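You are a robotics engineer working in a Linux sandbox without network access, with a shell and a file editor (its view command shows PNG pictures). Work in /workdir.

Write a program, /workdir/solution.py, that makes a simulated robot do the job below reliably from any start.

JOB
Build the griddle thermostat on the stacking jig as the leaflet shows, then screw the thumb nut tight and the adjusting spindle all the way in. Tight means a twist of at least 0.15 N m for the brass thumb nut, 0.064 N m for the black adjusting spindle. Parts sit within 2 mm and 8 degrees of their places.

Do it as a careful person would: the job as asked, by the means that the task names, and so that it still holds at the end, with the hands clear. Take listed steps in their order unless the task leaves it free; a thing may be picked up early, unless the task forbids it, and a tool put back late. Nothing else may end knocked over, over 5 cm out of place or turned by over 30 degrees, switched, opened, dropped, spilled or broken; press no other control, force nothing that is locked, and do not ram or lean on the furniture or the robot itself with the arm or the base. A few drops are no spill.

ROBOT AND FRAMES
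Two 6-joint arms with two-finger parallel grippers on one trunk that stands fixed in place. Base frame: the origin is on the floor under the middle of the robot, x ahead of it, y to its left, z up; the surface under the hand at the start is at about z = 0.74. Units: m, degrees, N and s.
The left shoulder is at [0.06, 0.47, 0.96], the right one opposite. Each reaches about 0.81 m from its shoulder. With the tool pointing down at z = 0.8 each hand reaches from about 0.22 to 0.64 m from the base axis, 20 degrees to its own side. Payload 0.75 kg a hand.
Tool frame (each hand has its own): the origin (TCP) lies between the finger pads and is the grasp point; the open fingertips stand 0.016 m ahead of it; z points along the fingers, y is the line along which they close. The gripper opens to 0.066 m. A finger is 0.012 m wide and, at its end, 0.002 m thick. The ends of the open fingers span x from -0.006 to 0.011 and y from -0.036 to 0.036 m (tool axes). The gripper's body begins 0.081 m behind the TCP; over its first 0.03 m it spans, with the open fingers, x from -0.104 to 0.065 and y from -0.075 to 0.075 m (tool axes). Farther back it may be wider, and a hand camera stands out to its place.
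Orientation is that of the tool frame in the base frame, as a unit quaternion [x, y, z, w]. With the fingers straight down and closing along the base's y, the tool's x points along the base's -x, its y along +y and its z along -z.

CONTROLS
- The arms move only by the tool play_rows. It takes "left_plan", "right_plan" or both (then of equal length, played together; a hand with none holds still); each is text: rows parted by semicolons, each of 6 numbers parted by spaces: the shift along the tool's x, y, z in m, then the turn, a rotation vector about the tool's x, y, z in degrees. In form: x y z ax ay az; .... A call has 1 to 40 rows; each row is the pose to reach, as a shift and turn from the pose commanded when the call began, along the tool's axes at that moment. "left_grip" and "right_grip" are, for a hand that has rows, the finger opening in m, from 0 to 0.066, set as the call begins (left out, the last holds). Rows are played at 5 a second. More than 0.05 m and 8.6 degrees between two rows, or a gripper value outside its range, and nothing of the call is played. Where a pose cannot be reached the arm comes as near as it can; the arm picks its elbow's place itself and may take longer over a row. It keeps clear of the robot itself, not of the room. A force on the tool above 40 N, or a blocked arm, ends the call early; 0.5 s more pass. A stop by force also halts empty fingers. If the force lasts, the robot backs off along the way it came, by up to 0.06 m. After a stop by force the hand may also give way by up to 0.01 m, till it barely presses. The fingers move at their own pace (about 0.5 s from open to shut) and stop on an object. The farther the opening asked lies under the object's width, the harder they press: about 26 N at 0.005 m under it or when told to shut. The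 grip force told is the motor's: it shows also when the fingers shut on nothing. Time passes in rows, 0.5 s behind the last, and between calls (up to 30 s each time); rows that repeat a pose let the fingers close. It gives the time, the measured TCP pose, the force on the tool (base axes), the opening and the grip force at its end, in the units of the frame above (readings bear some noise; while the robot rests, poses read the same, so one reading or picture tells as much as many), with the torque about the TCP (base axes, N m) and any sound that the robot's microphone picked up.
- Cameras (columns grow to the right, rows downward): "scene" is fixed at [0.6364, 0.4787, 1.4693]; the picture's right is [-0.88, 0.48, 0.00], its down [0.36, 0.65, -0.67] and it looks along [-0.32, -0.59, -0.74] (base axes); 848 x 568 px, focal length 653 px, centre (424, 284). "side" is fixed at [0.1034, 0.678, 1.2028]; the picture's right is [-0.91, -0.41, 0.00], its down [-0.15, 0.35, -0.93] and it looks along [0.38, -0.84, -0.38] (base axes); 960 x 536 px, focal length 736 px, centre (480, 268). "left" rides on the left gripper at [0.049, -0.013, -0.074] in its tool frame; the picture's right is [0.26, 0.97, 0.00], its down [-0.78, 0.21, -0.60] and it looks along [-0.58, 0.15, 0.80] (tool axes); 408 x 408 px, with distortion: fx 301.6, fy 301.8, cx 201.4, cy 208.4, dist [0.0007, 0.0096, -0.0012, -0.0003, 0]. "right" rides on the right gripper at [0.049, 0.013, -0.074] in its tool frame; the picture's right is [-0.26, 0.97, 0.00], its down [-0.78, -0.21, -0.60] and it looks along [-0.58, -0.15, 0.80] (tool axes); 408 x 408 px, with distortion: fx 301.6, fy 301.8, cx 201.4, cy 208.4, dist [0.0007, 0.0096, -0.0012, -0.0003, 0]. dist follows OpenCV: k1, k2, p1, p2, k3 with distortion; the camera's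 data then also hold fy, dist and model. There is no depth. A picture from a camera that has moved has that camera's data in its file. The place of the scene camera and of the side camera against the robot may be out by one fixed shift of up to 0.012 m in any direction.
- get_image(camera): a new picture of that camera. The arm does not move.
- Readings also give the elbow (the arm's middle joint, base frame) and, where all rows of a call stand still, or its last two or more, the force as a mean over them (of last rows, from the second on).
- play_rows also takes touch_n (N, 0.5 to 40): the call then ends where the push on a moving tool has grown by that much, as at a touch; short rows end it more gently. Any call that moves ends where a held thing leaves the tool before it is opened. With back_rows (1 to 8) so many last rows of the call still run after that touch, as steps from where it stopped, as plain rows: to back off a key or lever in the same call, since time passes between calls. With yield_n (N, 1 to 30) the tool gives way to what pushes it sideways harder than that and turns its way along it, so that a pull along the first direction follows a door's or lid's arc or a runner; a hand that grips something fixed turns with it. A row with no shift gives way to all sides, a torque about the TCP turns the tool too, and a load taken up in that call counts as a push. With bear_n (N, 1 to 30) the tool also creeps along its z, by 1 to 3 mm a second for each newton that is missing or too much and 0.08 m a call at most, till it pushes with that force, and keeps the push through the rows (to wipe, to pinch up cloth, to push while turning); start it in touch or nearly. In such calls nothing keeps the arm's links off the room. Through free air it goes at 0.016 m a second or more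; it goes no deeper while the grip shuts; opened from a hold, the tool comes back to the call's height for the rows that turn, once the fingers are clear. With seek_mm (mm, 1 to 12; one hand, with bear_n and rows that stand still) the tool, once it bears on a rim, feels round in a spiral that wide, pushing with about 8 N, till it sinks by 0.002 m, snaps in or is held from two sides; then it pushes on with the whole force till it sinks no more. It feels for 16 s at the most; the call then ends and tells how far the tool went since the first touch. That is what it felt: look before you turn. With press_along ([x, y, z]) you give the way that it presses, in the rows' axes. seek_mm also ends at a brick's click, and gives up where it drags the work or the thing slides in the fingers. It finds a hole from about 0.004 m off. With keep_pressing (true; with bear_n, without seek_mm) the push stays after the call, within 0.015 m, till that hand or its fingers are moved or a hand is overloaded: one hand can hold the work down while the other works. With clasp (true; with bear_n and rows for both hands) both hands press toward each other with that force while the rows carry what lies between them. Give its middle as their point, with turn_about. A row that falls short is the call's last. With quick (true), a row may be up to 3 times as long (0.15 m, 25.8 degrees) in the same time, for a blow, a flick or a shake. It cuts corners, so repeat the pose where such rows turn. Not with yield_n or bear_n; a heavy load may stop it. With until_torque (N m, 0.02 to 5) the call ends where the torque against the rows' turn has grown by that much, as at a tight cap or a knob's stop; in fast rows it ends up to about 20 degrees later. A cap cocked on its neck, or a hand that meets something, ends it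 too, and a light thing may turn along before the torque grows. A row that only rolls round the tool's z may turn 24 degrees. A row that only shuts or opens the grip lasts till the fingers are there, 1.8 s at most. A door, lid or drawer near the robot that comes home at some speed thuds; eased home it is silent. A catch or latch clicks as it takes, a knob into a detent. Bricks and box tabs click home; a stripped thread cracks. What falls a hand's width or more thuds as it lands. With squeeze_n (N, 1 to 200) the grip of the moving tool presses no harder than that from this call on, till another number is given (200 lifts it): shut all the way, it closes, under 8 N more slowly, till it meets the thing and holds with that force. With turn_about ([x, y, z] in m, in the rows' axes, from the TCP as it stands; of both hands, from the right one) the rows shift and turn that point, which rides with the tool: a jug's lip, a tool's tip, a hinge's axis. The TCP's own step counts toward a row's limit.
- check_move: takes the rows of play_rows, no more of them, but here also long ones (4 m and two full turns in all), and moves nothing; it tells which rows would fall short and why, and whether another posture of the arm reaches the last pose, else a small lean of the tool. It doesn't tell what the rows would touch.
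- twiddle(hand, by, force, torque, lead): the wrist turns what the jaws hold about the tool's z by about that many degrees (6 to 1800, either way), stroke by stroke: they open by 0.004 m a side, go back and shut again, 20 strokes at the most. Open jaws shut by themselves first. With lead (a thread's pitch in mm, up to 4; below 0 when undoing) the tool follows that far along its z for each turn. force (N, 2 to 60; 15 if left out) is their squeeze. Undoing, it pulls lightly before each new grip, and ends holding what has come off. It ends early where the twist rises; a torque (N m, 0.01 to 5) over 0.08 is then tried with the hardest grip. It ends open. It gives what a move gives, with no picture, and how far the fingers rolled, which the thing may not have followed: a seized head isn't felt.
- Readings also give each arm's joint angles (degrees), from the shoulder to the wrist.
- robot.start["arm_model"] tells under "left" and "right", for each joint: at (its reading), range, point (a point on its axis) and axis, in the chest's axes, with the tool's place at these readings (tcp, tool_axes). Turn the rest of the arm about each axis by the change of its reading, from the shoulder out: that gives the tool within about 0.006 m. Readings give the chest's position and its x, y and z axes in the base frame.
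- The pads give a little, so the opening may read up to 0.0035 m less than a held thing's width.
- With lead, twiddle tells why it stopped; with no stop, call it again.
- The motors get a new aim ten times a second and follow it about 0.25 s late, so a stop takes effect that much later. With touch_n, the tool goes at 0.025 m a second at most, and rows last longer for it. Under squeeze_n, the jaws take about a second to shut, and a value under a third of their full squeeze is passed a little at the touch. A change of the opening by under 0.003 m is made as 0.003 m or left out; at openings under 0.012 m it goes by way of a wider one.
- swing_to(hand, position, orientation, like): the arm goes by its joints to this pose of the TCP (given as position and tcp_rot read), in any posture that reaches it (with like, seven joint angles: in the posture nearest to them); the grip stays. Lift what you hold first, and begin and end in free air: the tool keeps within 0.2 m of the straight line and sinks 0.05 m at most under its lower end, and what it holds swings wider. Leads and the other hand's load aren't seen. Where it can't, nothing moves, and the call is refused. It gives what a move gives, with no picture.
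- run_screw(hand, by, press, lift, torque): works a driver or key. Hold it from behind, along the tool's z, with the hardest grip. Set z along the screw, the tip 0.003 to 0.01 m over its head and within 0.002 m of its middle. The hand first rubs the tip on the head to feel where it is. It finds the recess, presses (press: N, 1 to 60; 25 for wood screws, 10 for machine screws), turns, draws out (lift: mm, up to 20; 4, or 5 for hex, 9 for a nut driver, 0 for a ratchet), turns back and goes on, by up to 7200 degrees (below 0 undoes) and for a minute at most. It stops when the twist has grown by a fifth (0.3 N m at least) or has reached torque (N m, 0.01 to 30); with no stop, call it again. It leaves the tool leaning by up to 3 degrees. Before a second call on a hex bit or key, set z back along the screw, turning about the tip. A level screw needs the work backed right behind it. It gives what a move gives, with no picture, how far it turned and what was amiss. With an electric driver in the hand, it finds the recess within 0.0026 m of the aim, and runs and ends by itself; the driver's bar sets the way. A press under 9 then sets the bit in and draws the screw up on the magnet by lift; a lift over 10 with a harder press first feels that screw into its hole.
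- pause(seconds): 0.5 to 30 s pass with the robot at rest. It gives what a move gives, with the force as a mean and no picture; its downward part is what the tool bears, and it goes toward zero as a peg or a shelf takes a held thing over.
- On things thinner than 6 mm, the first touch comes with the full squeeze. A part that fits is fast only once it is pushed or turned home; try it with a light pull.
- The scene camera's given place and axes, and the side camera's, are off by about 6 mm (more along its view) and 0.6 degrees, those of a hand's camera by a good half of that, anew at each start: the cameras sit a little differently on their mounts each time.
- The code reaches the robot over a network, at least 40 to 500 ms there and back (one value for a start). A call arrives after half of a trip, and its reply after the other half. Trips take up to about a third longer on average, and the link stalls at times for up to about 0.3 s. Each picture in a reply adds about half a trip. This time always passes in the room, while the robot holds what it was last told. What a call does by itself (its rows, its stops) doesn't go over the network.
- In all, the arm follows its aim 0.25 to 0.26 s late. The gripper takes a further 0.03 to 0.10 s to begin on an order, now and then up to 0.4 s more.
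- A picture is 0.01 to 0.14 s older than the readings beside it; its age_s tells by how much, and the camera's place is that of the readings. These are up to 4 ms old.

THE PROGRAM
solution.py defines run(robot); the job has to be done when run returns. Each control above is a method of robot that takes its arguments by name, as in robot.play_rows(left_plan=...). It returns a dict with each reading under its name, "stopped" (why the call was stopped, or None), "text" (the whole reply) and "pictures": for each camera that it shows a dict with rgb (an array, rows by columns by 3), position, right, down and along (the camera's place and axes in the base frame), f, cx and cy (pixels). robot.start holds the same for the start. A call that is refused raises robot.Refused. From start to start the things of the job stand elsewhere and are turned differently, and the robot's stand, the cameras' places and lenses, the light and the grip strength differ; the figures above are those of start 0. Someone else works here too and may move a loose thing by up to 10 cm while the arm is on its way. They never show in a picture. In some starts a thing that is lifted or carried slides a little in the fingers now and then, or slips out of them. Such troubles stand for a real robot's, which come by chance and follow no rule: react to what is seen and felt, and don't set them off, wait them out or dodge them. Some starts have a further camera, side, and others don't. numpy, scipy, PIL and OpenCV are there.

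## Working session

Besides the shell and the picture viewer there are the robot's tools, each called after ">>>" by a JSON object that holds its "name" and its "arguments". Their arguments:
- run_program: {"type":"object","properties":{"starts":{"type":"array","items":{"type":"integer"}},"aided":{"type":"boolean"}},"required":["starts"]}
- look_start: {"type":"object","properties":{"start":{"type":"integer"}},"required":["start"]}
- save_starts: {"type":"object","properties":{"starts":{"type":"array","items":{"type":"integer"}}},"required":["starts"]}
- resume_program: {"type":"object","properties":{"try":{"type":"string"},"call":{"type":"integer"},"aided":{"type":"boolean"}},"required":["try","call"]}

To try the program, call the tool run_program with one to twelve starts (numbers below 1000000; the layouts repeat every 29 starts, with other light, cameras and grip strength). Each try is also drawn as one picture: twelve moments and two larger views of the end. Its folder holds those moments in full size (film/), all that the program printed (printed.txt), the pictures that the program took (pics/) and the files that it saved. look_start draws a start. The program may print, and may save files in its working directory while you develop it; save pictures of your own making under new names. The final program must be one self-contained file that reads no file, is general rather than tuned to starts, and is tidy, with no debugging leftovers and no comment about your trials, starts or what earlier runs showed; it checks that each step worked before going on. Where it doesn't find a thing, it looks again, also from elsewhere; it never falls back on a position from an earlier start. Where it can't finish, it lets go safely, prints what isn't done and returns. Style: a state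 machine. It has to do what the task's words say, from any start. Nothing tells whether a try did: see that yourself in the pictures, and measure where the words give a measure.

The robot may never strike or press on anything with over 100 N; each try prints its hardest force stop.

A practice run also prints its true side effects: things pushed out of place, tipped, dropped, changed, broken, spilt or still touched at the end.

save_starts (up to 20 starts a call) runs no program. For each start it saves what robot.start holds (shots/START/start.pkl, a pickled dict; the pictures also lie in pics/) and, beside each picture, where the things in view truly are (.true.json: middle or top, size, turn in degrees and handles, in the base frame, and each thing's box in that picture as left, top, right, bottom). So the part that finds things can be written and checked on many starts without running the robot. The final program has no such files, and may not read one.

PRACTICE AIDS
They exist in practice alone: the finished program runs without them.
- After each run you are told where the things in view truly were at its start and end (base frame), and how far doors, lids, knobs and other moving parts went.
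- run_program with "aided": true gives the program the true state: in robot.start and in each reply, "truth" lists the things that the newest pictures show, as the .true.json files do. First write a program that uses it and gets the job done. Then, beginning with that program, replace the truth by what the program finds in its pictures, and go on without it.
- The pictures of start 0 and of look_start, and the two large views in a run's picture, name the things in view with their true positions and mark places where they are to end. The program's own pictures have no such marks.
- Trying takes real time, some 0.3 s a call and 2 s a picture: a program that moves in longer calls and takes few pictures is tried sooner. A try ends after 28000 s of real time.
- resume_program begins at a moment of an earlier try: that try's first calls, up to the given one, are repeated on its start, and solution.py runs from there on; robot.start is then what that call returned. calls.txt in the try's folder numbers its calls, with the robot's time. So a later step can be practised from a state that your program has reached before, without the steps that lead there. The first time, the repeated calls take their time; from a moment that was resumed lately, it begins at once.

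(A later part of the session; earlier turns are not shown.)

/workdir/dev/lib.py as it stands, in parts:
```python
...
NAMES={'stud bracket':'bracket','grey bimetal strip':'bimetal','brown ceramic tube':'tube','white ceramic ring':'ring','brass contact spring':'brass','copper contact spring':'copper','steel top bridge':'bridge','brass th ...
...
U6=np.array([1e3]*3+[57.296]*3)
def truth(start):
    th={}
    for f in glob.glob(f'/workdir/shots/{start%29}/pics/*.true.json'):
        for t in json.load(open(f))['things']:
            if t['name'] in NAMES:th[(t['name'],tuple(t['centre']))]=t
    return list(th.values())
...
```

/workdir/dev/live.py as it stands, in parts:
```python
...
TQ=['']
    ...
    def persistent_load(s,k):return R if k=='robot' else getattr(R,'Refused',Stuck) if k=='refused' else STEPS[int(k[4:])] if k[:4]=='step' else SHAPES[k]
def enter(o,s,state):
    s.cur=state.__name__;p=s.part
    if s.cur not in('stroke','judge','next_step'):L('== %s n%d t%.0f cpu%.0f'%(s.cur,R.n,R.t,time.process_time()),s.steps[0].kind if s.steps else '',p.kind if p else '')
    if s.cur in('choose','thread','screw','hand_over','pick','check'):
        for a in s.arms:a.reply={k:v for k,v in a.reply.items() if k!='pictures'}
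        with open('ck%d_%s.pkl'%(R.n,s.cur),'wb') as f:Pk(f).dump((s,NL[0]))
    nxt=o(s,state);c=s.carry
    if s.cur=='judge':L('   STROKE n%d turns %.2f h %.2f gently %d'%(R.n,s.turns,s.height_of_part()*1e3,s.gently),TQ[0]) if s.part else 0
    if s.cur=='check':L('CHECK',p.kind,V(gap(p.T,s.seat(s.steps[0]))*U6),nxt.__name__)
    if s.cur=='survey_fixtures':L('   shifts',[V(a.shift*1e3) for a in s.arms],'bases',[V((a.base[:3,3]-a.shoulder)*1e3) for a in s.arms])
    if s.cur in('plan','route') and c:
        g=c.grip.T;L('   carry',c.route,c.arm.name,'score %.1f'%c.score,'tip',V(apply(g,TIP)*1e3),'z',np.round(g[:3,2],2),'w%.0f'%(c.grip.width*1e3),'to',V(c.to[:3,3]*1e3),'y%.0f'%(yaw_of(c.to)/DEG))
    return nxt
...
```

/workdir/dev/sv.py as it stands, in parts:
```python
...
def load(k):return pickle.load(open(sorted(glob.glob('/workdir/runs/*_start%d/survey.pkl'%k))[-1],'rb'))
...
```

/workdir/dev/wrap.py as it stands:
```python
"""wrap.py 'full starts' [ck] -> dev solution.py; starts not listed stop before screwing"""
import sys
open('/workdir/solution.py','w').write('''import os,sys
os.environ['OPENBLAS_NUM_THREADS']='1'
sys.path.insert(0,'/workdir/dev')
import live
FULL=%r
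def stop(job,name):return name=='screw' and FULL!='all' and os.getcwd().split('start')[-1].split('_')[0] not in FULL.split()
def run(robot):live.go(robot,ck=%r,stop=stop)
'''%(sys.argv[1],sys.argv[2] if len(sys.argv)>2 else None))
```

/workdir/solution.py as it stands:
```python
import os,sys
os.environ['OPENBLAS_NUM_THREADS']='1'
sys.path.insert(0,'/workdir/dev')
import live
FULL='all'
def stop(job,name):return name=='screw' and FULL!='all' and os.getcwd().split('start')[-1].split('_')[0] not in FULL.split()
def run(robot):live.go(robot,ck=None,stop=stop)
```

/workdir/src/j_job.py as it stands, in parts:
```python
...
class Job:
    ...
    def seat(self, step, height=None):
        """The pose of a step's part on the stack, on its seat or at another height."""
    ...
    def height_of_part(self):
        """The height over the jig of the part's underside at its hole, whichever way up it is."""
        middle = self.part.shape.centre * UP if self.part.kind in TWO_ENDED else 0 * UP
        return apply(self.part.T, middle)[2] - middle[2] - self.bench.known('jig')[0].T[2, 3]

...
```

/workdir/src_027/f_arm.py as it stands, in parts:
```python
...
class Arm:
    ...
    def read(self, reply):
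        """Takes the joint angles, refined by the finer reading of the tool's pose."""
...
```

```bash
cd /workdir && cat dev/lib.py && cat src/i_bench.py && python3 -c "
import json
d=json.load(open('shots/0/pics/000_scene.true.json')) if False else None
import glob
f=glob.glob('shots/0/**/*.true.json',recursive=True);print(f);print(open(f[0]).read()[:900])"
```

```text
import sys,pickle,glob,json,os,time
sys.path.insert(0,'/workdir/dev')
from plot import *
for f in sorted(glob.glob('/workdir/src/*.py')):exec(compile(open(f).read(),f,'exec'))
np.set_printoptions(suppress=True,linewidth=200,precision=2)
NAMES={'stud bracket':'bracket','grey bimetal strip':'bimetal','brown ceramic tube':'tube','white ceramic ring':'ring','brass contact spring':'brass','copper contact spring':'copper','steel top bridge':'bridge','brass thumb nut':'nut','black adjusting spindle':'spindle'}
SHIFT={2:(.05,0),24:(.05,0),23:(.1,0),3:(0,-.05),6:(0,-.05),7:(0,-.05),10:(0,-.05),15:(0,-.05),20:(0,-.1),26:(0,-.2)}
U6=np.array([1e3]*3+[57.296]*3)
def truth(start):
    th={}
    for f in glob.glob(f'/workdir/shots/{start%29}/pics/*.true.json'):
        for t in json.load(open(f))['things']:
            if t['name'] in NAMES:th[(t['name'],tuple(t['centre']))]=t
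    return list(th.values())
def true_pose(t):
    n=NAMES[t['name']];sh=SHAPES[n];R=rot_z(t['yaw']*DEG);c=(sh.P.min(0)+sh.P.max(0))/2
    if n=='spindle':R=rot_z((t['yaw']-90)*DEG)@rot_y(t['tilt']*DEG)
    if n=='copper':R=R@rot_y(-t['tilt']*DEG)
    return pose(np.array(t['centre'])-R@c,R)
def seed(B,start):
    off=np.r_[SHIFT.get(start%29,(0,0)),0];Rm=rot_z(-np.pi/2);out={}
    for n,p in(('jig',(0.492,-0.008,0.754)),('rack',(0.472,0.176,0.74)),('tray',(0.492,-0.230,0.74))):
        out[n]=[B.add(Thing(n,pose(p+off,Rm)),spread_of((2,2,.05),(.03,.03,.5)))]
    for t in truth(start):
        n=NAMES[t['name']];T=true_pose(t);flat=t['tilt']==0
        if flat:T[2,3]=t['foot_top_z'][0]
        out.setdefault(n,[]).append(B.add(Thing(n,T),spread_of((1,1,.15),(.2,.2,2)) if flat else spread_of(1.5,3)))
    return out
def draw(view,bodies,scale=2,box=None,gamma=0.8):
    im=cv2.resize((255*(view.rgb/255.)**gamma).astype(np.uint8),None,fx=scale,fy=scale,interpolation=cv2.INTER_CUBIC)
    items=[b[:2] for b in bodies]
    for k,(sh,T) in enumerate(items):
        if (T[:3,3]-view.T[:3,3])@view.T[:3,2]<0:continue
        t=Trace(view,sh,T,[o for j,o in enumerate(items) if j!=k])
        for u in t.uv:cv2.circle(im,tuple(np.round(((u+0.5)*scale-0.5)*16).astype(int)),int(8+2*scale),(255,0,0),-1,cv2.LINE_AA,4)
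    if box is not None:
        x,y,r=[int(v*scale) for v in box];im=cv2.copyMakeBorder(im,r,r,r,r,0);x=np.clip(x,0,im.shape[1]-2*r);y=np.clip(y,0,im.shape[0]-2*r);im=im[y:y+2*r,x:x+2*r]
    return im
# ---------------------------------------------------------------- keeping track of the bench

PLATFORM = (SHAPES['platform'], pose(), None)
FINGERTIPS = np.array([[x, y, 16] for x in (-2, 9) for y in (-36, 0, 36)]) * MM
# Points of the table to look at, for the left arm, each with the camera's slant and roll.
SURVEY = ((0.54, 0.02, 22, 20), (0.34, 0.02, 10, 320), (0.3, 0.2, 0, 270), (0.38, 0.38, 0, 200),
          (0.56, 0.2, 15, 220), (0.46, 0.08, 35, 180))


class Shot:
    """A hand camera's picture with the readings that go with it."""

    def __init__(self, arm):
        self.arm, self.view, self.reply, self.jigs = arm, arm.view(), arm.reply, None


class Bench:
    """Both arms, the things on the table, and the looking that keeps their poses known."""

    def __init__(self, robot):
        self.arms = [Arm(robot, name) for name in ('left', 'right')]
        self.belief = Belief(self.arms)
        self.things = self.belief.things
        self.random = np.random.default_rng(1)
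        self.parked = set()

    def other(self, arm):
        return self.arms[arm is self.arms[0]]

    def known(self, kind):
        return [t for t in self.things if t.kind == kind]

    # Getting about.

    def extent(self, arm):
        return np.concatenate([FINGERTIPS, HOUSING] + [apply(t.own, t.shape.hull) for t in self.things if t.holder is arm])

    def ceiling(self):
        """The height over which nothing on the table is in the way, but for the leaflet."""
        return 0.012 + max([apply(t.T, t.shape.hull)[:, 2].max() for t in self.things
                            if not t.holder and t.kind != 'leaflet'] + [0.8])

    def headroom(self, arm, tools):
        P = spread_over(tools, self.extent(arm))
        room = np.minimum(P[..., 2] - self.ceiling(), np.maximum(P[..., 0] - PLATFORM_X, P[..., 2] - PLATFORM_Z) - 0.015)
        for leaflet in self.known('leaflet'):
            room = np.minimum(room, leaflet.shape.depth(apply(inv(leaflet.T), P)) - 0.02)
        return room.min(-1)

    def over(self, arm, T):
        """The pose straight above T at which the hand and its load are clear of the things on the table."""
        return shifted(T, UP * max(self.ceiling() + 0.004 - apply(T, self.extent(arm))[:, 2].min(), 0))

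    def rise(self, arm):
        T = self.over(arm, arm.tool)
        height = T[2, 3] - arm.tool[2, 3]
        if height > 0.008 and arm.ease(T) > 0:
            arm.glide(T)
        elif height > 0.008:
            arm.follow(np.linspace(arm.q, arm.q + np.array([0, -2.2, 0.3, 0, 0, 0]) * height, 8)[1:])

    def swing(self, arm, T, grip=None):
        """Takes the hand from free air to free air by the joints, in as high a bow as is needed."""
        self.rise(arm)
        self.parked.discard(arm)
        q = arm.joints_for(T)
        if not arm.ease(T) > 0:
            raise Stuck('out of reach')
        n = int(max(np.abs(q - arm.q) / (np.array([3, 3, 4, 7, 6, 7.5]) * DEG))) + 4
        share = np.linspace(0, 1, n + 1)[1:, None]
        along = 0.5 * share + 0.25 * (1 - np.cos(np.pi * share))
        paths = [arm.q + (q - arm.q) * along + np.sin(np.pi * share) * np.array([0, -lift, fold, 0, 0, 0]) * DEG
                 for lift, fold in ((0, 0), (3, 0), (7, 0), (12, 0), (14, 14), (24, 24), (24, 0))]
        enough = min(self.headroom(arm, np.array([arm.tool, T])).min(), 0) - 2 * MM
        rooms = [min(self.headroom(arm, np.array([arm.tool_at(q) for q in path])).min(), enough) for path in paths]
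        if arm.q[4] > 0:
            arm.follow(paths[np.argmax(rooms)], grip)
        else:
            arm.jaws(grip)
        arm.anchor(q)

    def park(self, arm):
        if arm not in self.parked:
            self.swing(arm, pose([0.27, 0.38 * arm.side, 0.99], DOWN), FULL_OPEN)
            self.parked.add(arm)

    def travel(self, arm, T, grip=None):
        self.park(self.other(arm))
        self.swing(arm, T, grip)

    # Looking.

    def look(self, arm):
        return self.belief.observe(arm.view(), arm)

    def shoot(self, target, distance, slant, turn=0, roll=None, arms=None):
        """Takes a shot of a point, as nearly as can be from this distance, slant and turn off the arm's own side."""
        options = np.array(list(itertools.product((0, 0.03, 0.06), (0, 12, 24, 36), (1, 0.5, 0), range(0, 360, 20))))
        best = []
        for arm in arms or self.arms:
            side = np.arctan2(*(arm.shoulder - target)[1::-1])
            tools = np.array([camera_aimed(arm, target, distance + farther, (slant + more) * DEG,
                                           side + share * turn * arm.side * DEG, spin * DEG)
                              for farther, more, share, spin in options])
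            ease, room = arm.ease(tools), self.headroom(arm, tools)
            way = np.abs(wrap((options[:, 3] - roll) * DEG)) * 3 if roll is not None else norm(arm.joints_for(tools) - arm.q)
            score = (np.minimum(ease, 16) - options[:, :2] @ (120, 0.2) + options[:, 2] * abs(turn) * 0.06
                     - np.nan_to_num(way) - 4 * (arm in self.parked))
            score[(ease < 4) | (room < 0)] = -np.inf
            best.append((score.max(), arm, tools[score.argmax()]))
        score, arm, T = max(best, key=lambda b: b[0])
        if score == -np.inf:
            return []
        self.travel(arm, T, FULL_OPEN)
        return [Shot(arm)]

    def sweep(self):
        """Shots of all the table that the arms work on."""
        return [shot for arm in self.arms for x, y, slant, roll in SURVEY
                for shot in self.shoot(np.array([x, y * arm.side, TABLE_Z]), 0.27, slant, 0, roll, [arm])]

    def recalled(self, shots):
        """Goes through shots, each with its arm as it stood then."""
        now = [arm.reply for arm in self.arms]
        for shot in shots:
            shot.arm.read(shot.reply)
            shot.view.T = shot.arm.camera
            yield shot
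        for arm, reply in zip(self.arms, now):
            arm.read(reply)

    def sights(self, shots):
        return [Sight(shot.view, [PLATFORM] + [b[:3] for b in self.belief.bodies() if b[3] in (None, shot.arm)])
                for shot in self.recalled(shots)]

    def calibrate(self, shots, afresh=False):
        if afresh:
            self.belief.soften()
        for shot in self.recalled(shots):
            self.belief.observe(shot.view, shot.arm)

    def gauge_stretch(self):
        """Learns, from a look at the jig with each arm at full stretch, how its readings fail there."""
        middle, seen = apply(self.known('jig')[0].T, SHAPES['jig'].centre), []
        for k, arm in enumerate(self.arms):
            side = np.arctan2(*(arm.shoulder - middle)[1::-1])
            tools = np.array([camera_aimed(arm, middle, 0.22, slant * DEG, side, roll * DEG)
                              for roll in (40, 140, 220, 320) for slant in np.arange(-25, 70, 0.1)])
            miss = np.abs(np.nan_to_num(arm.joints_for(tools)[:, 2]) - 23 * DEG)
            miss += (arm.ease(tools) < 1) + (self.headroom(arm, tools) < 0)
            if miss.min() < 4 * DEG:
                arm.shift, arm.stretch_doubt = np.zeros(3), spread_of(0.3, 0.01)
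                self.travel(arm, tools[miss.argmin()], FULL_OPEN)
                self.look(arm)
                seen.append((k, arm.stretch(arm.q), arm.local[:3]))
        apart = np.subtract(*(arm.base[:3, 3] - arm.shoulder for arm in self.arms))

        def misfit(x):
            shifts = x.reshape(2, 3) * MM
            return np.concatenate([x / 7, (shifts[0] - shifts[1] - apart) / (2.5 * MM)]
                                  + [(fading(shifts[k], *stretch)[0] - faded) / (0.5 * MM) for k, stretch, faded in seen])

        fits = [least_squares(misfit, np.array([a, -a, 0, b, b, 0])) for a in (-7, 0, 7) for b in (-7, 0, 7)]
        for arm, shift in zip(self.arms, min(fits, key=lambda fit: fit.cost).x.reshape(2, 3) * MM):
            arm.shift, arm.stretch_doubt, arm.local = shift, spread_of(0.05, 0.005), np.zeros(6)
            self.belief.reset(arm.at[18:], arm.LOCAL_DOUBT)
            arm.read(arm.reply)

    # Finding things.

    def spot_jig(self, shots):
        """Looks for the jig in each shot by itself. Gives the shots that agree, each with its find, the best first."""
        for shot in shots:
            if shot.jigs is None:
                finds = Search('jig', self.sights([shot]), [], self.random).finds()
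                clear = finds and finds[0].edges > 0.4 and finds[0].colour > 0.45
                shot.jigs = [f for f in finds if f.worth > finds[0].worth - 0.25] if clear else []
                shot.view.forget()

        def support(T):
            near = [(shot, [f for f in shot.jigs if norm(gap(f.T, T) / spread_of(70, 14)) < 1]) for shot in shots]
            return sorted([(shot, finds[0]) for shot, finds in near if finds], key=lambda pair: -pair[1].worth)

        return max([support(shot.jigs[0].T) for shot in shots if shot.jigs], default=[],
                   key=lambda pairs: sum(f.worth for _, f in pairs))

    def find_jig(self, shots):
        """Finds the jig and brings both arms into line with it. Adds to the shots. False if it does not show."""
        agreed = self.spot_jig(shots)
        if not agreed:
            return False
        middle = apply(agreed[0][1].T, SHAPES['jig'].centre)
        for arm in self.arms[::-1]:
            for slant, turn, roll in ((5, 0, 90), (30, 40, 300), (30, -40, 180)):
                shots += self.shoot(middle, 0.22, slant, turn, roll, [arm])
        agreed = self.spot_jig(shots)
        seen = [inv(shot.view.T) @ find.T for shot, find in agreed]
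        jig = self.belief.add(Thing('jig', agreed[0][1].T), spread_of((40, 40, 0.05), (0.03, 0.03, 8)))
        for k, shot in enumerate(self.recalled([shot for shot, _ in agreed])):
            self.belief.align(shot.view, shot.arm, jig, shot.view.T @ seen[k])
        self.calibrate([shot for shot, _ in agreed])
        self.belief.drop(jig)
        return bool(self.find(['jig'], shots, 0.3, [jig.T]))

    def find(self, kinds, shots, least=0.5, hints=()):
        """Looks for things in shots and takes up those that show, the clearest first. Gives the new things."""
        sights, wanted, found = self.sights(shots), list(kinds), []
        for sight in sights if kinds[0] in GRIPS else ():
            sight.narrow()
        searches = {kind: (LeafletSearch if kind == 'leaflet' else Search)(kind, sights, self.things, self.random)
                    for kind in kinds}
        while wanted and sights:
            finds = [f for kind in dict.fromkeys(wanted) for f in searches[kind].finds(hints)
                     if f.edges > least and f.colour > max(0.9 - 1.2 * f.edges, 0.05)]
            before, spoilt = len(found), set()
            for find in sorted(finds, key=lambda f: -f.worth - 3 * SHAPES[f.kind].reach):
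                if find.kind not in wanted or find.kind in spoilt:
                    continue
                if searches[find.kind].weigh(find.T[None])[1][0] < 0.55 * find.weight:
                    spoilt |= {find.kind} - {t.kind for t in found}
                    continue
                wanted.remove(find.kind)
                found.append(self.belief.add(Thing(find.kind, find.T), find.sigma))
                for sight in sights:
                    sight.block(found[-1].shape, find.T)
            if len(found) == before:
                break
        for shot in shots:
            shot.view.forget()
        return found

    def seek(self, kinds, shots, least, rounds):
        """Finds things, taking more shots of what is not yet accounted for while some are missing."""
        wanted, interest = list(kinds), np.exp(-norm(CELLS[..., :2] - (0.42, 0)) ** 2 / 0.4)
        for attempt in range(rounds + 1):
            for thing in self.find(wanted, shots, least - 0.08 * attempt / rounds):
                wanted.remove(thing.kind)
            if not wanted or attempt == rounds:
                break
            need = unexplained(self.sights(shots), self.things)
            for k in range(3):
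                spot = CELLS[np.unravel_index((need * interest).argmax(), need.shape)]
                more = self.shoot(spot, 0.2, 12 * k, 40 - 40 * (attempt % 3))
                self.calibrate(more)
                shots += more
                interest *= 1 - 0.65 * np.exp(-(norm(CELLS - spot) / 0.07) ** 2)

    def find_again(self, part):
        """Takes a part's pose anew from fresh shots of where it was and of the table around. None if it is gone."""
        self.belief.drop(part)
        middle = np.r_[apply(part.T, part.shape.centre)[:2], TABLE_Z + 0.01]
        for distance, views in ((0.18, ((5, 0, None), (30, 45, None))), (0.28, ((5, 0, 60), (15, -45, 200), (15, 45, 300)))):
            shots = [shot for view in views for shot in self.shoot(middle, distance, *view)]
            self.calibrate(shots)
            found = self.find([part.kind], shots, 0.5, [part.T])
            if found:
                self.calibrate(shots)
                return found[0]
        return None

    def presence(self, part, view, arm):
        """Fits a picture, and gives how well its edges and colours bear out that the part is there: 0.4 or more if so."""
        match, shape = self.belief.observe(view, arm).get(part, 0), part.shape
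        eye, P = view.T[:3, 3], apply(part.T, shape.skin + 0.2 * MM * shape.skin_normal)
        shown = np.sum(unit(eye - P) * (shape.skin_normal @ part.T[:3, :3].T), 1) > 0.3
        for other, T, _, _ in self.belief.bodies():
            shown &= ~other.hides(apply(inv(T), P), apply(inv(T), eye))
        sight = Sight(view, [(t.shape, t.T, t) for t in self.things if t.kind in FIXTURES])
        return match + 0.005 * sight.odds[(shape.skin_stuff,) + sight.pixels(P)][shown].sum() / (shown.sum() + 3)

    def watch(self, part):
        """Looks at a part in the hand, where it may have slid. Gives the match."""
        arm, view = part.holder, part.holder.view()
        self.belief.loosen(part, spread_of((0.4, 0.15, 0.4), (0.5, 1, 0.5)))
        match = self.belief.observe(view, arm).get(part, 0)
        if match < 0.5:
            hand = [b[:3] for b in self.belief.bodies() if b[2] is None and b[3] is arm]
            search = Search(part.kind, [Sight(view, hand)], [], self.random)
            sigma, axes = spread_of((4, 0.5, 4), (3, 12, 3)), arm.tool[:3, :3]
            starts = [part.T] + [search.closer(part.T, sigma * k, axes) for k in (0.5, 1, 1.5)]
            T, edges = max((search.fit(start, sigma, axes) for start in starts), key=lambda fit: fit[1])
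            if edges > match + 0.1:
                self.belief.put(part, inv(arm.tool) @ T, spread_of((1, 0.4, 1), 2), holder=arm)
                match = self.belief.observe(view, arm).get(part, 0)
        return match
['shots/0/pics/000_side.true.json', 'shots/0/pics/000_scene.true.json', 'shots/0/pics/000_right.true.json', 'shots/0/pics/000_left.true.json']
{"time_s": 0.0, "things": [{"name": "stud bracket", "centre": [0.36, -0.109, 0.762], "size": [0.092, 0.024, 0.044], "yaw": -14.0, "tilt": 0, "foot_top_z": [0.74, 0.784], "box": [520, 322, 591, 373]}, {"name": "grey bimetal strip", "centre": [0.43, 0.177, 0.762], "size": [0.06, 0.019, 0.009], "yaw": -90.0, "tilt": 0, "foot_top_z": [0.757, 0.766], "box": [369, 443, 414, 486]}, {"name": "brown ceramic tube", "centre": [0.395, -0.013, 0.753], "size": [0.012, 0.011, 0.026], "yaw": -175.0, "tilt": 0, "foot_top_z": [0.74, 0.766], "box": [496, 370, 506, 395]}, {"name": "white ceramic ring", "centre": [0.549, -0.11, 0.744], "size": [0.022, 0.021, 0.008], "yaw": 30.0, "tilt": 0, "foot_top_z": [0.74, 0.748], "box": [414, 324, 431, 336]}, {"name": "brass contact spring", "centre": [0.472, 0.184, 0.762], "size": [0.085, 0.019, 0.011], "yaw": -90.0, "tilt": 0, "foot_top_z": [0.757, 0.768], "box": [319
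```

```bash
cd /workdir && python3 - <<'E'
s=open('dev/live.py').read()
s=s.replace("s.height_of_part()*1e3,s.gently),TQ[0]) if s.part else 0","s.height_of_part()*1e3,s.gently),TQ[0],TR(p.kind)) if s.part else 0")
s=s.replace("def enter(o,s,state):","""def TR(kind):
    th=R.truth.get('things',[]) if isinstance(R.truth,dict) else R.truth
    return [{k:v for k,v in t.items() if k not in('name','box','size','foot_top_z')} for t in th if NAMES.get(t.get('name'))==kind]
def enter(o,s,state):""")
s=s.replace("gap(p.T,s.seat(s.steps[0]))*U6),nxt.__name__)","gap(p.T,s.seat(s.steps[0]))*U6),nxt.__name__,TR(p.kind))")
open('dev/live.py','w').write(s)
E
python3 dev/wrap.py all && cd dev && OPENBLAS_NUM_THREADS=1 python3 -c "import live; print('ok')"; df -h /workdir | tail -1; free -m; du -sh /workdir/runs
```

```text
ok
/dev/vda        252G  3.9G   78G   5% /
               total        used        free      shared  buff/cache   available
Mem:            3984         396        3511          13         315        3588
Swap:              0           0           0
2.0G	/workdir/runs
```

>>> {"name": "run_program", "arguments": {"starts": [90,93,94,100,101,102,106,107,108,110], "aided": true}}

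```text
start 90: the program ran to its end; ended at 2253 s after 922 calls; force stops 0; side effects: none; picture: runs/028_start90/film.png
truly, at the start (base frame, m): stud bracket middle [0.327, -0.013, 0.762], turned -106.0 degrees; grey bimetal strip middle [0.43, 0.127, 0.762], turned -90.0 degrees; brown ceramic tube middle [0.369, -0.124, 0.753], turned 97.0 degrees; white ceramic ring middle [0.634, -0.032, 0.744], turned -67.0 degrees; brass contact spring middle [0.472, 0.134, 0.762], turned -90.0 degrees; white ceramic ring middle [0.538, -0.406, 0.744], turned -143.0 degrees; copper contact spring middle [0.442, -0.041, 0.746], turned -74.0 degrees; white ceramic ring middle [0.39, -0.454, 0.744], turned 171.0 degrees; steel top bridge middle [0.491, -0.284, 0.754], turned -90.0 degrees; brass thumb nut middle [0.427, -0.069, 0.746], turned 27.0 degrees; black adjusting spindle middle [0.579, -0.021, 0.749], turned -63.0 degrees
truly, at the end (base frame, m): stud bracket middle [0.492, -0.075, 0.776], turned -91.0 degrees; grey bimetal strip middle [0.492, -0.079, 0.761], turned -90.0 degrees; brown ceramic tube middle [0.492, -0.059, 0.771], turned 16.0 degrees; white ceramic ring middle [0.491, -0.059, 0.78], turned -129.0 degrees; brass contact spring middle [0.492, -0.067, 0.771], turned -90.0 degrees; white ceramic ring middle [0.492, -0.059, 0.771], turned 149.0 degrees; copper contact spring middle [0.491, -0.071, 0.778], turned -90.0 degrees; white ceramic ring middle [0.491, -0.059, 0.762], turned 98.0 degrees; steel top bridge middle [0.491, -0.086, 0.789], turned -91.0 degrees; brass thumb nut middle [0.492, -0.059, 0.792], turned -5.0 degrees; black adjusting spindle middle [0.491, -0.102, 0.795], turned 48.0 degrees
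left [] n 922 cpu 82 MB 264 repeats {'7pick': 2, '7route': 4, '7thread': 3, '7back_off': 2, '9check': 2, '9accept': 2, '9stroke': 20, '10check': 2, '10accept': 2, '10stroke': 25}

start 93: the program ran to its end; ended at 1904 s after 782 calls; force stops 0; side effects: none; picture: runs/028_start93/film.png
truly, at the start (base frame, m): stud bracket middle [0.568, -0.101, 0.762], turned 95.0 degrees; grey bimetal strip middle [0.43, 0.127, 0.762], turned -90.0 degrees; brown ceramic tube middle [0.454, -0.381, 0.753], turned 21.0 degrees; white ceramic ring middle [0.364, -0.01, 0.744], turned -166.0 degrees; brass contact spring middle [0.468, 0.134, 0.762], turned -87.0 degrees; white ceramic ring middle [0.417, -0.062, 0.744], turned 135.0 degrees; copper contact spring middle [0.367, 0.059, 0.746], turned 66.0 degrees; white ceramic ring middle [0.327, -0.101, 0.744], turned 176.0 degrees; steel top bridge middle [0.473, -0.267, 0.763], turned -80.0 degrees; brass thumb nut middle [0.392, -0.19, 0.746], turned 60.0 degrees; black adjusting spindle middle [0.427, -0.169, 0.752], turned -22.0 degrees; leaflet middle [0.743, -0.08, 0.873], turned -99.0 degrees
truly, at the end (base frame, m): stud bracket middle [0.492, -0.075, 0.776], turned -91.0 degrees; grey bimetal strip middle [0.492, -0.079, 0.761], turned -90.0 degrees; brown ceramic tube middle [0.492, -0.059, 0.771], turned -14.0 degrees; white ceramic ring middle [0.492, -0.059, 0.78], turned 132.0 degrees; brass contact spring middle [0.492, -0.067, 0.771], turned -92.0 degrees; white ceramic ring middle [0.492, -0.059, 0.771], turned 70.0 degrees; copper contact spring middle [0.492, -0.071, 0.778], turned -91.0 degrees; white ceramic ring middle [0.492, -0.059, 0.762], turned -172.0 degrees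; steel top bridge middle [0.491, -0.087, 0.789], turned -90.0 degrees; brass thumb nut middle [0.492, -0.059, 0.792], turned 155.0 degrees; black adjusting spindle middle [0.491, -0.103, 0.795], turned 143.0 degrees
left [] n 782 cpu 79 MB 266 repeats {'0pick': 2, '0route': 2, '2pick': 2, '9check': 2, '9accept': 2, '9stroke': 22, '10check': 3, '10accept': 3, '10screw': 2, '10stroke': 22}

start 94: the program ran to its end; ended at 1128 s after 498 calls; force stops 0; side effects: none; picture: runs/028_start94/film.png
truly, at the start (base frame, m): stud bracket middle [0.231, -0.336, 0.762], turned -93.0 degrees; grey bimetal strip middle [0.43, 0.127, 0.762], turned -90.0 degrees; brown ceramic tube middle [0.287, -0.412, 0.753], turned -126.0 degrees; white ceramic ring middle [0.546, -0.017, 0.744], turned 100.0 degrees; brass contact spring middle [0.472, 0.134, 0.762], turned -90.0 degrees; white ceramic ring middle [0.55, -0.144, 0.744], turned -165.0 degrees; copper contact spring middle [0.308, -0.067, 0.746], turned 6.0 degrees; white ceramic ring middle [0.449, -0.445, 0.744], turned 102.0 degrees; steel top bridge middle [0.492, -0.285, 0.758], turned -78.0 degrees; brass thumb nut middle [0.353, -0.317, 0.746], turned -15.0 degrees; black adjusting spindle middle [0.459, -0.084, 0.756], turned -130.0 degrees; leaflet middle [0.697, -0.063, 0.873], turned -89.0 degrees
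truly, at the end (base frame, m): stud bracket middle [0.476, -0.068, 0.762], turned -118.0 degrees; grey bimetal strip middle [0.43, 0.127, 0.762], turned -90.0 degrees; brown ceramic tube middle [0.287, -0.412, 0.753], turned -126.0 degrees; white ceramic ring middle [0.546, -0.017, 0.744], turned 100.0 degrees; brass contact spring middle [0.472, 0.134, 0.762], turned -90.0 degrees; white ceramic ring middle [0.55, -0.144, 0.744], turned -165.0 degrees; copper contact spring middle [0.308, -0.067, 0.746], turned 6.0 degrees; white ceramic ring middle [0.449, -0.445, 0.744], turned 102.0 degrees; steel top bridge middle [0.492, -0.285, 0.758], turned -78.0 degrees; brass thumb nut middle [0.353, -0.317, 0.746], turned -15.0 degrees; black adjusting spindle middle [0.426, -0.119, 0.749], turned -175.0 degrees
left ['bracket', 'bimetal', 'tube', 'ring', 'brass', 'ring', 'copper', 'ring', 'bridge', 'nut', 'spindle'] n 498 cpu 142 MB 262 repeats {'0survey_parts': 5, '0pick': 2, '0route': 3, '0thread': 2, '0recover': 2}

start 100: the program ran to its end; ended at 639 s after 276 calls; force stops 10, the hardest at 45 N; side effects: none; picture: runs/028_start100/film.png
truly, at the start (base frame, m): stud bracket middle [0.367, 0.264, 0.762], turned -103.0 degrees; grey bimetal strip middle [0.433, 0.178, 0.762], turned -93.0 degrees; brown ceramic tube middle [0.572, -0.225, 0.753], turned -36.0 degrees; white ceramic ring middle [0.567, -0.101, 0.744], turned -133.0 degrees; brass contact spring middle [0.474, 0.183, 0.762], turned -91.0 degrees; white ceramic ring middle [0.458, -0.125, 0.744], turned -55.0 degrees; copper contact spring middle [0.337, 0.159, 0.746], turned -160.0 degrees; white ceramic ring middle [0.504, -0.346, 0.744], turned 92.0 degrees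; steel top bridge middle [0.489, -0.226, 0.754], turned -86.0 degrees; brass thumb nut middle [0.336, -0.092, 0.746], turned 46.0 degrees; black adjusting spindle middle [0.525, 0.015, 0.756], turned 129.0 degrees; leaflet middle [0.731, -0.022, 0.873], turned -99.0 degrees
truly, at the end (base frame, m): stud bracket middle [0.367, 0.264, 0.762], turned -103.0 degrees; grey bimetal strip middle [0.433, 0.178, 0.762], turned -93.0 degrees; brown ceramic tube middle [0.572, -0.225, 0.753], turned -36.0 degrees; white ceramic ring middle [0.567, -0.101, 0.744], turned -133.0 degrees; brass contact spring middle [0.474, 0.183, 0.762], turned -91.0 degrees; white ceramic ring middle [0.458, -0.125, 0.744], turned -55.0 degrees; copper contact spring middle [0.337, 0.159, 0.746], turned -160.0 degrees; white ceramic ring middle [0.504, -0.346, 0.744], turned 92.0 degrees; steel top bridge middle [0.489, -0.226, 0.754], turned -86.0 degrees; brass thumb nut middle [0.336, -0.092, 0.746], turned 46.0 degrees; black adjusting spindle middle [0.525, 0.014, 0.756], turned 131.0 degrees
left ['bracket', 'bimetal', 'tube', 'ring', 'brass', 'ring', 'copper', 'ring', 'bridge', 'nut', 'spindle'] n 276 cpu 168 MB 262 repeats {'0push': 10, '0recover': 10}

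start 101: the program ran to its end; ended at 2220 s after 879 calls; force stops 0; side effects: none; picture: runs/028_start101/film.png
truly, at the start (base frame, m): stud bracket middle [0.383, -0.03, 0.762], turned -110.0 degrees; grey bimetal strip middle [0.43, 0.177, 0.762], turned -90.0 degrees; brown ceramic tube middle [0.424, -0.12, 0.753], turned -138.0 degrees; white ceramic ring middle [0.308, -0.063, 0.744], turned -31.0 degrees; brass contact spring middle [0.472, 0.184, 0.762], turned -90.0 degrees; white ceramic ring middle [0.32, -0.277, 0.744], turned 173.0 degrees; copper contact spring middle [0.515, -0.072, 0.758], turned -20.0 degrees; white ceramic ring middle [0.593, -0.188, 0.744], turned 43.0 degrees; steel top bridge middle [0.489, -0.218, 0.758], turned -89.0 degrees; brass thumb nut middle [0.319, -0.197, 0.746], turned -15.0 degrees; black adjusting spindle middle [0.508, -0.37, 0.749], turned 124.0 degrees; leaflet middle [0.732, -0.028, 0.873], turned -87.0 degrees
truly, at the end (base frame, m): stud bracket middle [0.492, -0.025, 0.776], turned -91.0 degrees; grey bimetal strip middle [0.492, -0.03, 0.761], turned -90.0 degrees; brown ceramic tube middle [0.492, -0.01, 0.771], turned 54.0 degrees; white ceramic ring middle [0.491, -0.01, 0.762], turned 128.0 degrees; brass contact spring middle [0.492, -0.018, 0.771], turned -87.0 degrees; white ceramic ring middle [0.491, -0.01, 0.771], turned 149.0 degrees; copper contact spring middle [0.492, -0.022, 0.778], turned -87.0 degrees; white ceramic ring middle [0.491, -0.01, 0.78], turned 55.0 degrees; steel top bridge middle [0.491, -0.037, 0.789], turned -91.0 degrees; brass thumb nut middle [0.492, -0.009, 0.792], turned 64.0 degrees; black adjusting spindle middle [0.49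, -0.053, 0.795], turned 65.0 degrees
left [] n 879 cpu 86 MB 265 repeats {'0pick': 2, '0route': 2, '9pick': 2, '9check': 2, '9accept': 2, '9stroke': 30, '10check': 2, '10accept': 2, '10stroke': 25}

start 102: the program ran to its end; ended at 2243 s after 827 calls; force stops 0; side effects: none; picture: runs/028_start102/film.png
truly, at the start (base frame, m): stud bracket middle [0.242, -0.081, 0.762], turned -51.0 degrees; grey bimetal strip middle [0.43, 0.127, 0.762], turned -90.0 degrees; brown ceramic tube middle [0.332, -0.244, 0.753], turned 46.0 degrees; white ceramic ring middle [0.411, -0.193, 0.744], turned 28.0 degrees; brass contact spring middle [0.472, 0.134, 0.762], turned -90.0 degrees; white ceramic ring middle [0.559, -0.136, 0.744], turned -45.0 degrees; copper contact spring middle [0.546, 0.118, 0.751], turned 63.0 degrees; white ceramic ring middle [0.386, -0.047, 0.744], turned 25.0 degrees; steel top bridge middle [0.491, -0.292, 0.754], turned -90.0 degrees; brass thumb nut middle [0.444, 0.022, 0.746], turned -94.0 degrees; black adjusting spindle middle [0.412, -0.398, 0.749], turned 158.0 degrees; leaflet middle [0.719, -0.086, 0.873], turned -84.0 degrees
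truly, at the end (base frame, m): stud bracket middle [0.492, -0.075, 0.776], turned -91.0 degrees; grey bimetal strip middle [0.492, -0.078, 0.761], turned -91.0 degrees; brown ceramic tube middle [0.492, -0.059, 0.771], turned 14.0 degrees; white ceramic ring middle [0.491, -0.059, 0.78], turned -58.0 degrees; brass contact spring middle [0.492, -0.067, 0.771], turned -90.0 degrees; white ceramic ring middle [0.492, -0.059, 0.771], turned 69.0 degrees; copper contact spring middle [0.492, -0.071, 0.778], turned -90.0 degrees; white ceramic ring middle [0.492, -0.059, 0.762], turned 17.0 degrees; steel top bridge middle [0.491, -0.087, 0.789], turned -91.0 degrees; brass thumb nut middle [0.492, -0.059, 0.792], turned -174.0 degrees; black adjusting spindle middle [0.49, -0.103, 0.795], turned 178.0 degrees
left [] n 827 cpu 86 MB 271 repeats {'1pick': 3, '1route': 2, '6pick': 2, '6route': 2, '9check': 2, '9accept': 2, '9stroke': 24, '10check': 2, '10accept': 2, '10stroke': 25}

start 106: the program ran to its end; ended at 2306 s after 867 calls; force stops 0; side effects: none; picture: runs/028_start106/film.png
truly, at the start (base frame, m): stud bracket middle [0.3, 0.034, 0.762], turned 140.0 degrees; grey bimetal strip middle [0.43, 0.177, 0.762], turned -90.0 degrees; brown ceramic tube middle [0.503, 0.174, 0.761], turned 136.0 degrees; white ceramic ring middle [0.387, -0.344, 0.744], turned 67.0 degrees; brass contact spring middle [0.472, 0.184, 0.762], turned -90.0 degrees; white ceramic ring middle [0.35, -0.253, 0.744], turned -76.0 degrees; copper contact spring middle [0.415, 0.043, 0.746], turned -101.0 degrees; white ceramic ring middle [0.547, -0.113, 0.744], turned 158.0 degrees; steel top bridge middle [0.494, -0.235, 0.754], turned -92.0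 degrees; brass thumb nut middle [0.258, -0.104, 0.746], turned -60.0 degrees; black adjusting spindle middle [0.366, -0.165, 0.749], turned -32.0 degrees; leaflet middle [0.685, -0.116, 0.873], turned -88.0 degrees
truly, at the end (base frame, m): stud bracket middle [0.492, -0.025, 0.776], turned -91.0 degrees; grey bimetal strip middle [0.491, -0.029, 0.761], turned -91.0 degrees; brown ceramic tube middle [0.491, -0.009, 0.771], turned -152.0 degrees; white ceramic ring middle [0.492, -0.009, 0.762], turned -3.0 degrees; brass contact spring middle [0.492, -0.017, 0.771], turned -90.0 degrees; white ceramic ring middle [0.492, -0.009, 0.771], turned 175.0 degrees; copper contact spring middle [0.492, -0.021, 0.778], turned -89.0 degrees; white ceramic ring middle [0.491, -0.009, 0.78], turned 150.0 degrees; steel top bridge middle [0.491, -0.036, 0.789], turned -91.0 degrees; brass thumb nut middle [0.492, -0.009, 0.792], turned 162.0 degrees; black adjusting spindle middle [0.491, -0.052, 0.795], turned 178.0 degrees
left [] n 867 cpu 133 MB 267 repeats {'0survey_parts': 2, '9check': 2, '9accept': 2, '9stroke': 28, '10check': 2, '10accept': 2, '10stroke': 23}

start 107: the program ran to its end; ended at 2019 s after 916 calls; force stops 0; side effects: none; picture: runs/028_start107/film.png
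truly, at the start (base frame, m): stud bracket middle [0.462, -0.041, 0.762], turned -180.0 degrees; grey bimetal strip middle [0.43, 0.077, 0.762], turned -90.0 degrees; brown ceramic tube middle [0.562, -0.12, 0.753], turned 24.0 degrees; white ceramic ring middle [0.4, -0.175, 0.744], turned -168.0 degrees; brass contact spring middle [0.472, 0.084, 0.762], turned -90.0 degrees; white ceramic ring middle [0.443, -0.22, 0.744], turned -20.0 degrees; copper contact spring middle [0.304, -0.064, 0.746], turned -68.0 degrees; white ceramic ring middle [0.389, -0.245, 0.744], turned 80.0 degrees; steel top bridge middle [0.492, -0.322, 0.754], turned -76.0 degrees; brass thumb nut middle [0.484, -0.474, 0.746], turned 82.0 degrees; black adjusting spindle middle [0.523, -0.219, 0.749], turned -164.0 degrees; leaflet middle [0.718, -0.138, 0.873], turned -95.0 degrees
truly, at the end (base frame, m): stud bracket middle [0.492, -0.125, 0.776], turned -91.0 degrees; grey bimetal strip middle [0.492, -0.129, 0.761], turned -90.0 degrees; brown ceramic tube middle [0.492, -0.109, 0.771], turned 113.0 degrees; white ceramic ring middle [0.492, -0.109, 0.762], turned 125.0 degrees; brass contact spring middle [0.492, -0.117, 0.771], turned -91.0 degrees; white ceramic ring middle [0.492, -0.11, 0.78], turned -132.0 degrees; copper contact spring middle [0.492, -0.121, 0.778], turned -91.0 degrees; white ceramic ring middle [0.492, -0.11, 0.771], turned -71.0 degrees; steel top bridge middle [0.491, -0.137, 0.789], turned -91.0 degrees; brass thumb nut middle [0.492, -0.109, 0.792], turned 117.0 degrees; black adjusting spindle middle [0.491, -0.153, 0.795], turned 178.0 degrees
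left [] n 916 cpu 98 MB 263 repeats {'1pick': 2, '1route': 2, '6pick': 2, '6route': 4, '6thread': 3, '6back_off': 2, '9check': 2, '9accept': 2, '9stroke': 22, '10check': 2, '10accept': 2, '10stroke': 23}

start 108: the program ran to its end; ended at 2012 s after 950 calls; force stops 0; side effects: none; picture: runs/028_start108/film.png
truly, at the start (base frame, m): stud bracket middle [0.406, -0.076, 0.762], turned 62.0 degrees; grey bimetal strip middle [0.43, 0.177, 0.762], turned -90.0 degrees; brown ceramic tube middle [0.332, -0.088, 0.753], turned 175.0 degrees; white ceramic ring middle [0.573, 0.008, 0.744], turned -58.0 degrees; brass contact spring middle [0.472, 0.184, 0.762], turned -90.0 degrees; white ceramic ring middle [0.445, -0.335, 0.744], turned -177.0 degrees; copper contact spring middle [0.323, 0.051, 0.746], turned 67.0 degrees; white ceramic ring middle [0.324, -0.205, 0.744], turned -168.0 degrees; steel top bridge middle [0.498, -0.242, 0.752], turned -100.0 degrees; brass thumb nut middle [0.396, -0.238, 0.746], turned -167.0 degrees; black adjusting spindle middle [0.524, 0.066, 0.749], turned 50.0 degrees
truly, at the end (base frame, m): stud bracket middle [0.492, -0.025, 0.776], turned -91.0 degrees; grey bimetal strip middle [0.492, -0.029, 0.761], turned -91.0 degrees; brown ceramic tube middle [0.492, -0.009, 0.771], turned 87.0 degrees; white ceramic ring middle [0.492, -0.01, 0.771], turned -105.0 degrees; brass contact spring middle [0.492, -0.017, 0.771], turned -93.0 degrees; white ceramic ring middle [0.492, -0.01, 0.78], turned 95.0 degrees; copper contact spring middle [0.492, -0.022, 0.778], turned -92.0 degrees; white ceramic ring middle [0.492, -0.009, 0.762], turned 103.0 degrees; steel top bridge middle [0.491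, -0.037, 0.789], turned -91.0 degrees; brass thumb nut middle [0.492, -0.009, 0.792], turned -114.0 degrees; black adjusting spindle middle [0.491, -0.053, 0.795], turned 10.0 degrees
left [] n 950 cpu 82 MB 267 repeats {'9check': 2, '9accept': 2, '9stroke': 24, '10pick': 2, '10route': 3, '10thread': 2, '10check': 2, '10accept': 2, '10stroke': 23}

start 110: the program ran to its end; ended at 2515 s after 1136 calls; force stops 0; side effects: none; picture: runs/028_start110/film.png
truly, at the start (base frame, m): stud bracket middle [0.374, 0.201, 0.762], turned -154.0 degrees; grey bimetal strip middle [0.53, 0.177, 0.762], turned -90.0 degrees; brown ceramic tube middle [0.619, 0.091, 0.746], turned -8.0 degrees; white ceramic ring middle [0.461, 0.106, 0.744], turned -113.0 degrees; brass contact spring middle [0.572, 0.184, 0.762], turned -90.0 degrees; white ceramic ring middle [0.667, -0.116, 0.744], turned 163.0 degrees; copper contact spring middle [0.398, 0.063, 0.748], turned -8.0 degrees; white ceramic ring middle [0.389, 0.084, 0.744], turned 99.0 degrees; steel top bridge middle [0.568, -0.218, 0.763], turned -82.0 degrees; brass thumb nut middle [0.619, -0.368, 0.746], turned -164.0 degrees; black adjusting spindle middle [0.433, -0.209, 0.749], turned 115.0 degrees
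truly, at the end (base frame, m): stud bracket middle [0.592, -0.025, 0.776], turned -91.0 degrees; grey bimetal strip middle [0.592, -0.029, 0.761], turned -92.0 degrees; brown ceramic tube middle [0.592, -0.009, 0.771], turned -129.0 degrees; white ceramic ring middle [0.592, -0.009, 0.771], turned -109.0 degrees; brass contact spring middle [0.592, -0.017, 0.771], turned -90.0 degrees; white ceramic ring middle [0.592, -0.009, 0.762], turned 161.0 degrees; copper contact spring middle [0.592, -0.021, 0.778], turned -92.0 degrees; white ceramic ring middle [0.591, -0.009, 0.78], turned 43.0 degrees; steel top bridge middle [0.591, -0.037, 0.789], turned -91.0 degrees; brass thumb nut middle [0.592, -0.009, 0.792], turned 48.0 degrees; black adjusting spindle middle [0.59, -0.053, 0.795], turned 80.0 degrees
left [] n 1136 cpu 110 MB 270 repeats {'1pick': 3, '1route': 4, '1lay_down': 2, '1thread': 2, '1lower': 2, '2pick': 2, '2route': 2, '5pick': 2, '5route': 4, '5thread': 3, '5lower': 2, '5back_off': 2, '6pick': 2, '6route': 2, '9check': 2, '9accept': 2, '9stroke': 47, '10check': 2, '10accept': 2, '10stroke': 33}
```

```bash
cd /workdir && cp -r src src_028; cut -c1-230 runs/028_start100/log.txt | grep -v "^    look" | head -70
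```

```text
== start n0 t0 cpu1 bracket 
== survey_fixtures n2 t2 cpu1 bracket 
   find 1 in 18 : jig [498.1 -32.9 760.0] y-91 t0 2.4s
   find 1 in 18 : leaflet [740.5 -30.8 873.0] y-98 t0 0.8s
   find 2 in 18 : rack [480.3 167.8 749.1] y-91 t0; tray [495.3 -237.7 755.5] y-91 t0 2.7s
   shifts ['[3.1 -3.6 12.8]', '[-0.5 3.8 9.3]'] bases ['[2.5 -4.4 1.3]', '[-1.3 3.1 -0.4]']
== survey_parts n71 t161 cpu13 bracket 
   find 11 in 22 : nut [341.3 -98.1 746.6] y1 t0; brass [482.2 175.8 763.5] y-91 t0; copper [344.7 153.3 747.0] y-160 t4; bimetal [441.7 171.3 762.3] y-94 t0; ring [571.4 -109.5 744.8] y124 t2; ring [462.9 -131.9 744.8] y94 t2; tu
   find 1 in 25 :  2.0s
   find 1 in 28 : bracket [376.5 258.1 762.4] y-104 t0 2.4s
== choose n107 t245 cpu40 bracket 
== locate n107 t245 cpu40 bracket spindle
     finds [530.6 7.6 757.5] y-81 t102 c0.68 e0.64 w0.93 | [530.6 7.6 757.5] y-82 t102 c0.68 e0.64 w0.93 | [530.6 7.6 757.5] y-179 t102 c0.66 e0.63 w0.92
   find 1 in 2 : spindle [530.6 7.6 757.5] y-81 t102 0.7s
== plan n113 t262 cpu41 bracket spindle
== push n113 t262 cpu44 bracket spindle
    glide n117 l err [-0.2 0.7 -0.7 0.3 0.0 -0.1] F [-1.2 0.4 -1.3] op 0.0 ease 28
    glide n119 l err [-0.3 0.5 0.7 0.1 0.0 -0.0] F [-2.4 1.5 -1.7] op 0.0 ease 26
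    glide n121 l err [-0.2 -0.1 1.2 -0.1 0.2 0.2] F [-1.2 1.4 0.9] op 0.0 ease 25
   !! n122 stopped in row 9 (left hand): the force on the tool passed its limit at 40 N (the readings are from after the stop); the commanded pose is now the measured one ['stops so far: 1, the hardest at 40 N', 'stopped in row 9 
   !! n123 None ['stops so far: 1, the hardest at 40 N']
push: stopped in row 9 (left hand): the force on the tool passed its limit at 40 N (the readings are from after the stop); the commanded pose is now the measured one
== recover n123 t296 cpu51 bracket spindle
   !! n124 None ['stops so far: 1, the hardest at 40 N']
    glide n124 l err [1.4 -0.8 1.4 -0.3 -0.3 0.3] F [3.7 -2.6 -0.3] op 0.0 ease 29
== choose n124 t299 cpu51 bracket spindle
== locate n124 t299 cpu51 bracket spindle
   !! n125 None ['stops so far: 1, the hardest at 40 N']
   !! n126 None ['stops so far: 1, the hardest at 40 N']
   !! n128 None ['stops so far: 1, the hardest at 40 N']
   !! n129 None ['stops so far: 1, the hardest at 40 N']
     finds [530.9 6.8 756.9] y-68 t102 c0.71 e0.65 w0.95 | [531.0 6.8 756.9] y-78 t101 c0.71 e0.65 w0.95 | [531.2 6.8 755.9] y-87 t102 c0.71 e0.62 w0.95
   find 1 in 2 : spindle [530.9 6.8 756.9] y-68 t102 0.6s
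== plan n130 t306 cpu52 bracket spindle
== push n130 t306 cpu55 bracket spindle
   !! n131 None ['stops so far: 1, the hardest at 40 N']
   !! n132 None ['stops so far: 1, the hardest at 40 N']
   !! n133 None ['stops so far: 1, the hardest at 40 N']
    glide n133 l err [-1.7 0.4 -0.1 0.3 0.2 -0.1] F [-4.0 1.9 -1.4] op 0.0 ease 28
   !! n135 None ['stops so far: 1, the hardest at 40 N']
    glide n135 l err [-0.5 -1.2 0.5 0.0 0.1 -0.3] F [0.1 -0.1 -0.9] op 0.0 ease 26
   !! n137 None ['stops so far: 1, the hardest at 40 N']
    glide n137 l err [-1.3 0.2 -0.7 0.2 0.2 -0.1] F [1.2 0.3 -1.5] op 0.0 ease 25
   !! n138 stopped in row 8 (left hand): the force on the tool passed its limit at 43 N (the readings are from after the stop); the commanded pose is now the measured one ['stops so far: 2, the hardest at 43 N', 'stopped in row 8 
   !! n139 None ['stops so far: 2, the hardest at 43 N']
push: stopped in row 8 (left hand): the force on the tool passed its limit at 43 N (the readings are from after the stop); the commanded pose is now the measured one
== recover n139 t331 cpu63 bracket spindle
   !! n140 None ['stops so far: 2, the hardest at 43 N']
    glide n140 l err [-0.2 0.5 1.7 0.1 -0.1 -0.2] F [-0.5 1.3 -0.9] op 0.0 ease 29
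== choose n140 t334 cpu63 bracket spindle
== locate n140 t334 cpu63 bracket spindle
   !! n141 None ['stops so far: 2, the hardest at 43 N']
   !! n142 None ['stops so far: 2, the hardest at 43 N']
   !! n144 None ['stops so far: 2, the hardest at 43 N']
   !! n145 None ['stops so far: 2, the hardest at 43 N']
     finds [530.9 6.9 757.2] y-179 t102 c0.68 e0.65 w0.94 | [531.0 6.9 757.2] y-95 t101 c0.67 e0.65 w0.94 | [531.0 6.9 757.3] y-130 t102 c0.67 e0.65 w0.94
   find 1 in 2 : spindle [530.9 6.9 757.2] y-179 t102 0.7s
== plan n146 t342 cpu64 bracket spindle
== push n146 t342 cpu66 bracket spindle
   !! n147 None ['stops so far: 2, the hardest at 43 N']
   !! n148 None ['stops so far: 2, the hardest at 43 N']
   !! n149 None ['stops so far: 2, the hardest at 43 N']
    glide n149 l err [-0.5 1.0 -0.9 0.2 0.1 0.0] F [-2.1 2.8 0.2] op 0.0 ease 28
   !! n151 None ['stops so far: 2, the hardest at 43 N']
    glide n151 l err [1.4 0.7 0.3 0.2 -0.3 0.1] F [2.1 -1.5 -0.8] op 0.0 ease 26
   !! n153 None ['stops so far: 2, the hardest at 43 N']
    glide n153 l err [-0.0 0.2 -0.0 0.1 0.0 -0.1] F [1.9 -0.7 -1.0] op 0.0 ease 25
   !! n154 stopped in row 8 (left hand): the force on the tool passed its limit at 40 N (the readings are from after the stop); the commanded pose is now the measured one ['stops so far: 3, the hardest at 43 N', 'stopped in row 8 
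   !! n155 None ['stops so far: 3, the hardest at 43 N']
push: stopped in row 8 (left hand): the force on the tool passed its limit at 40 N (the readings are from after the stop); the commanded pose is now the measured one
```

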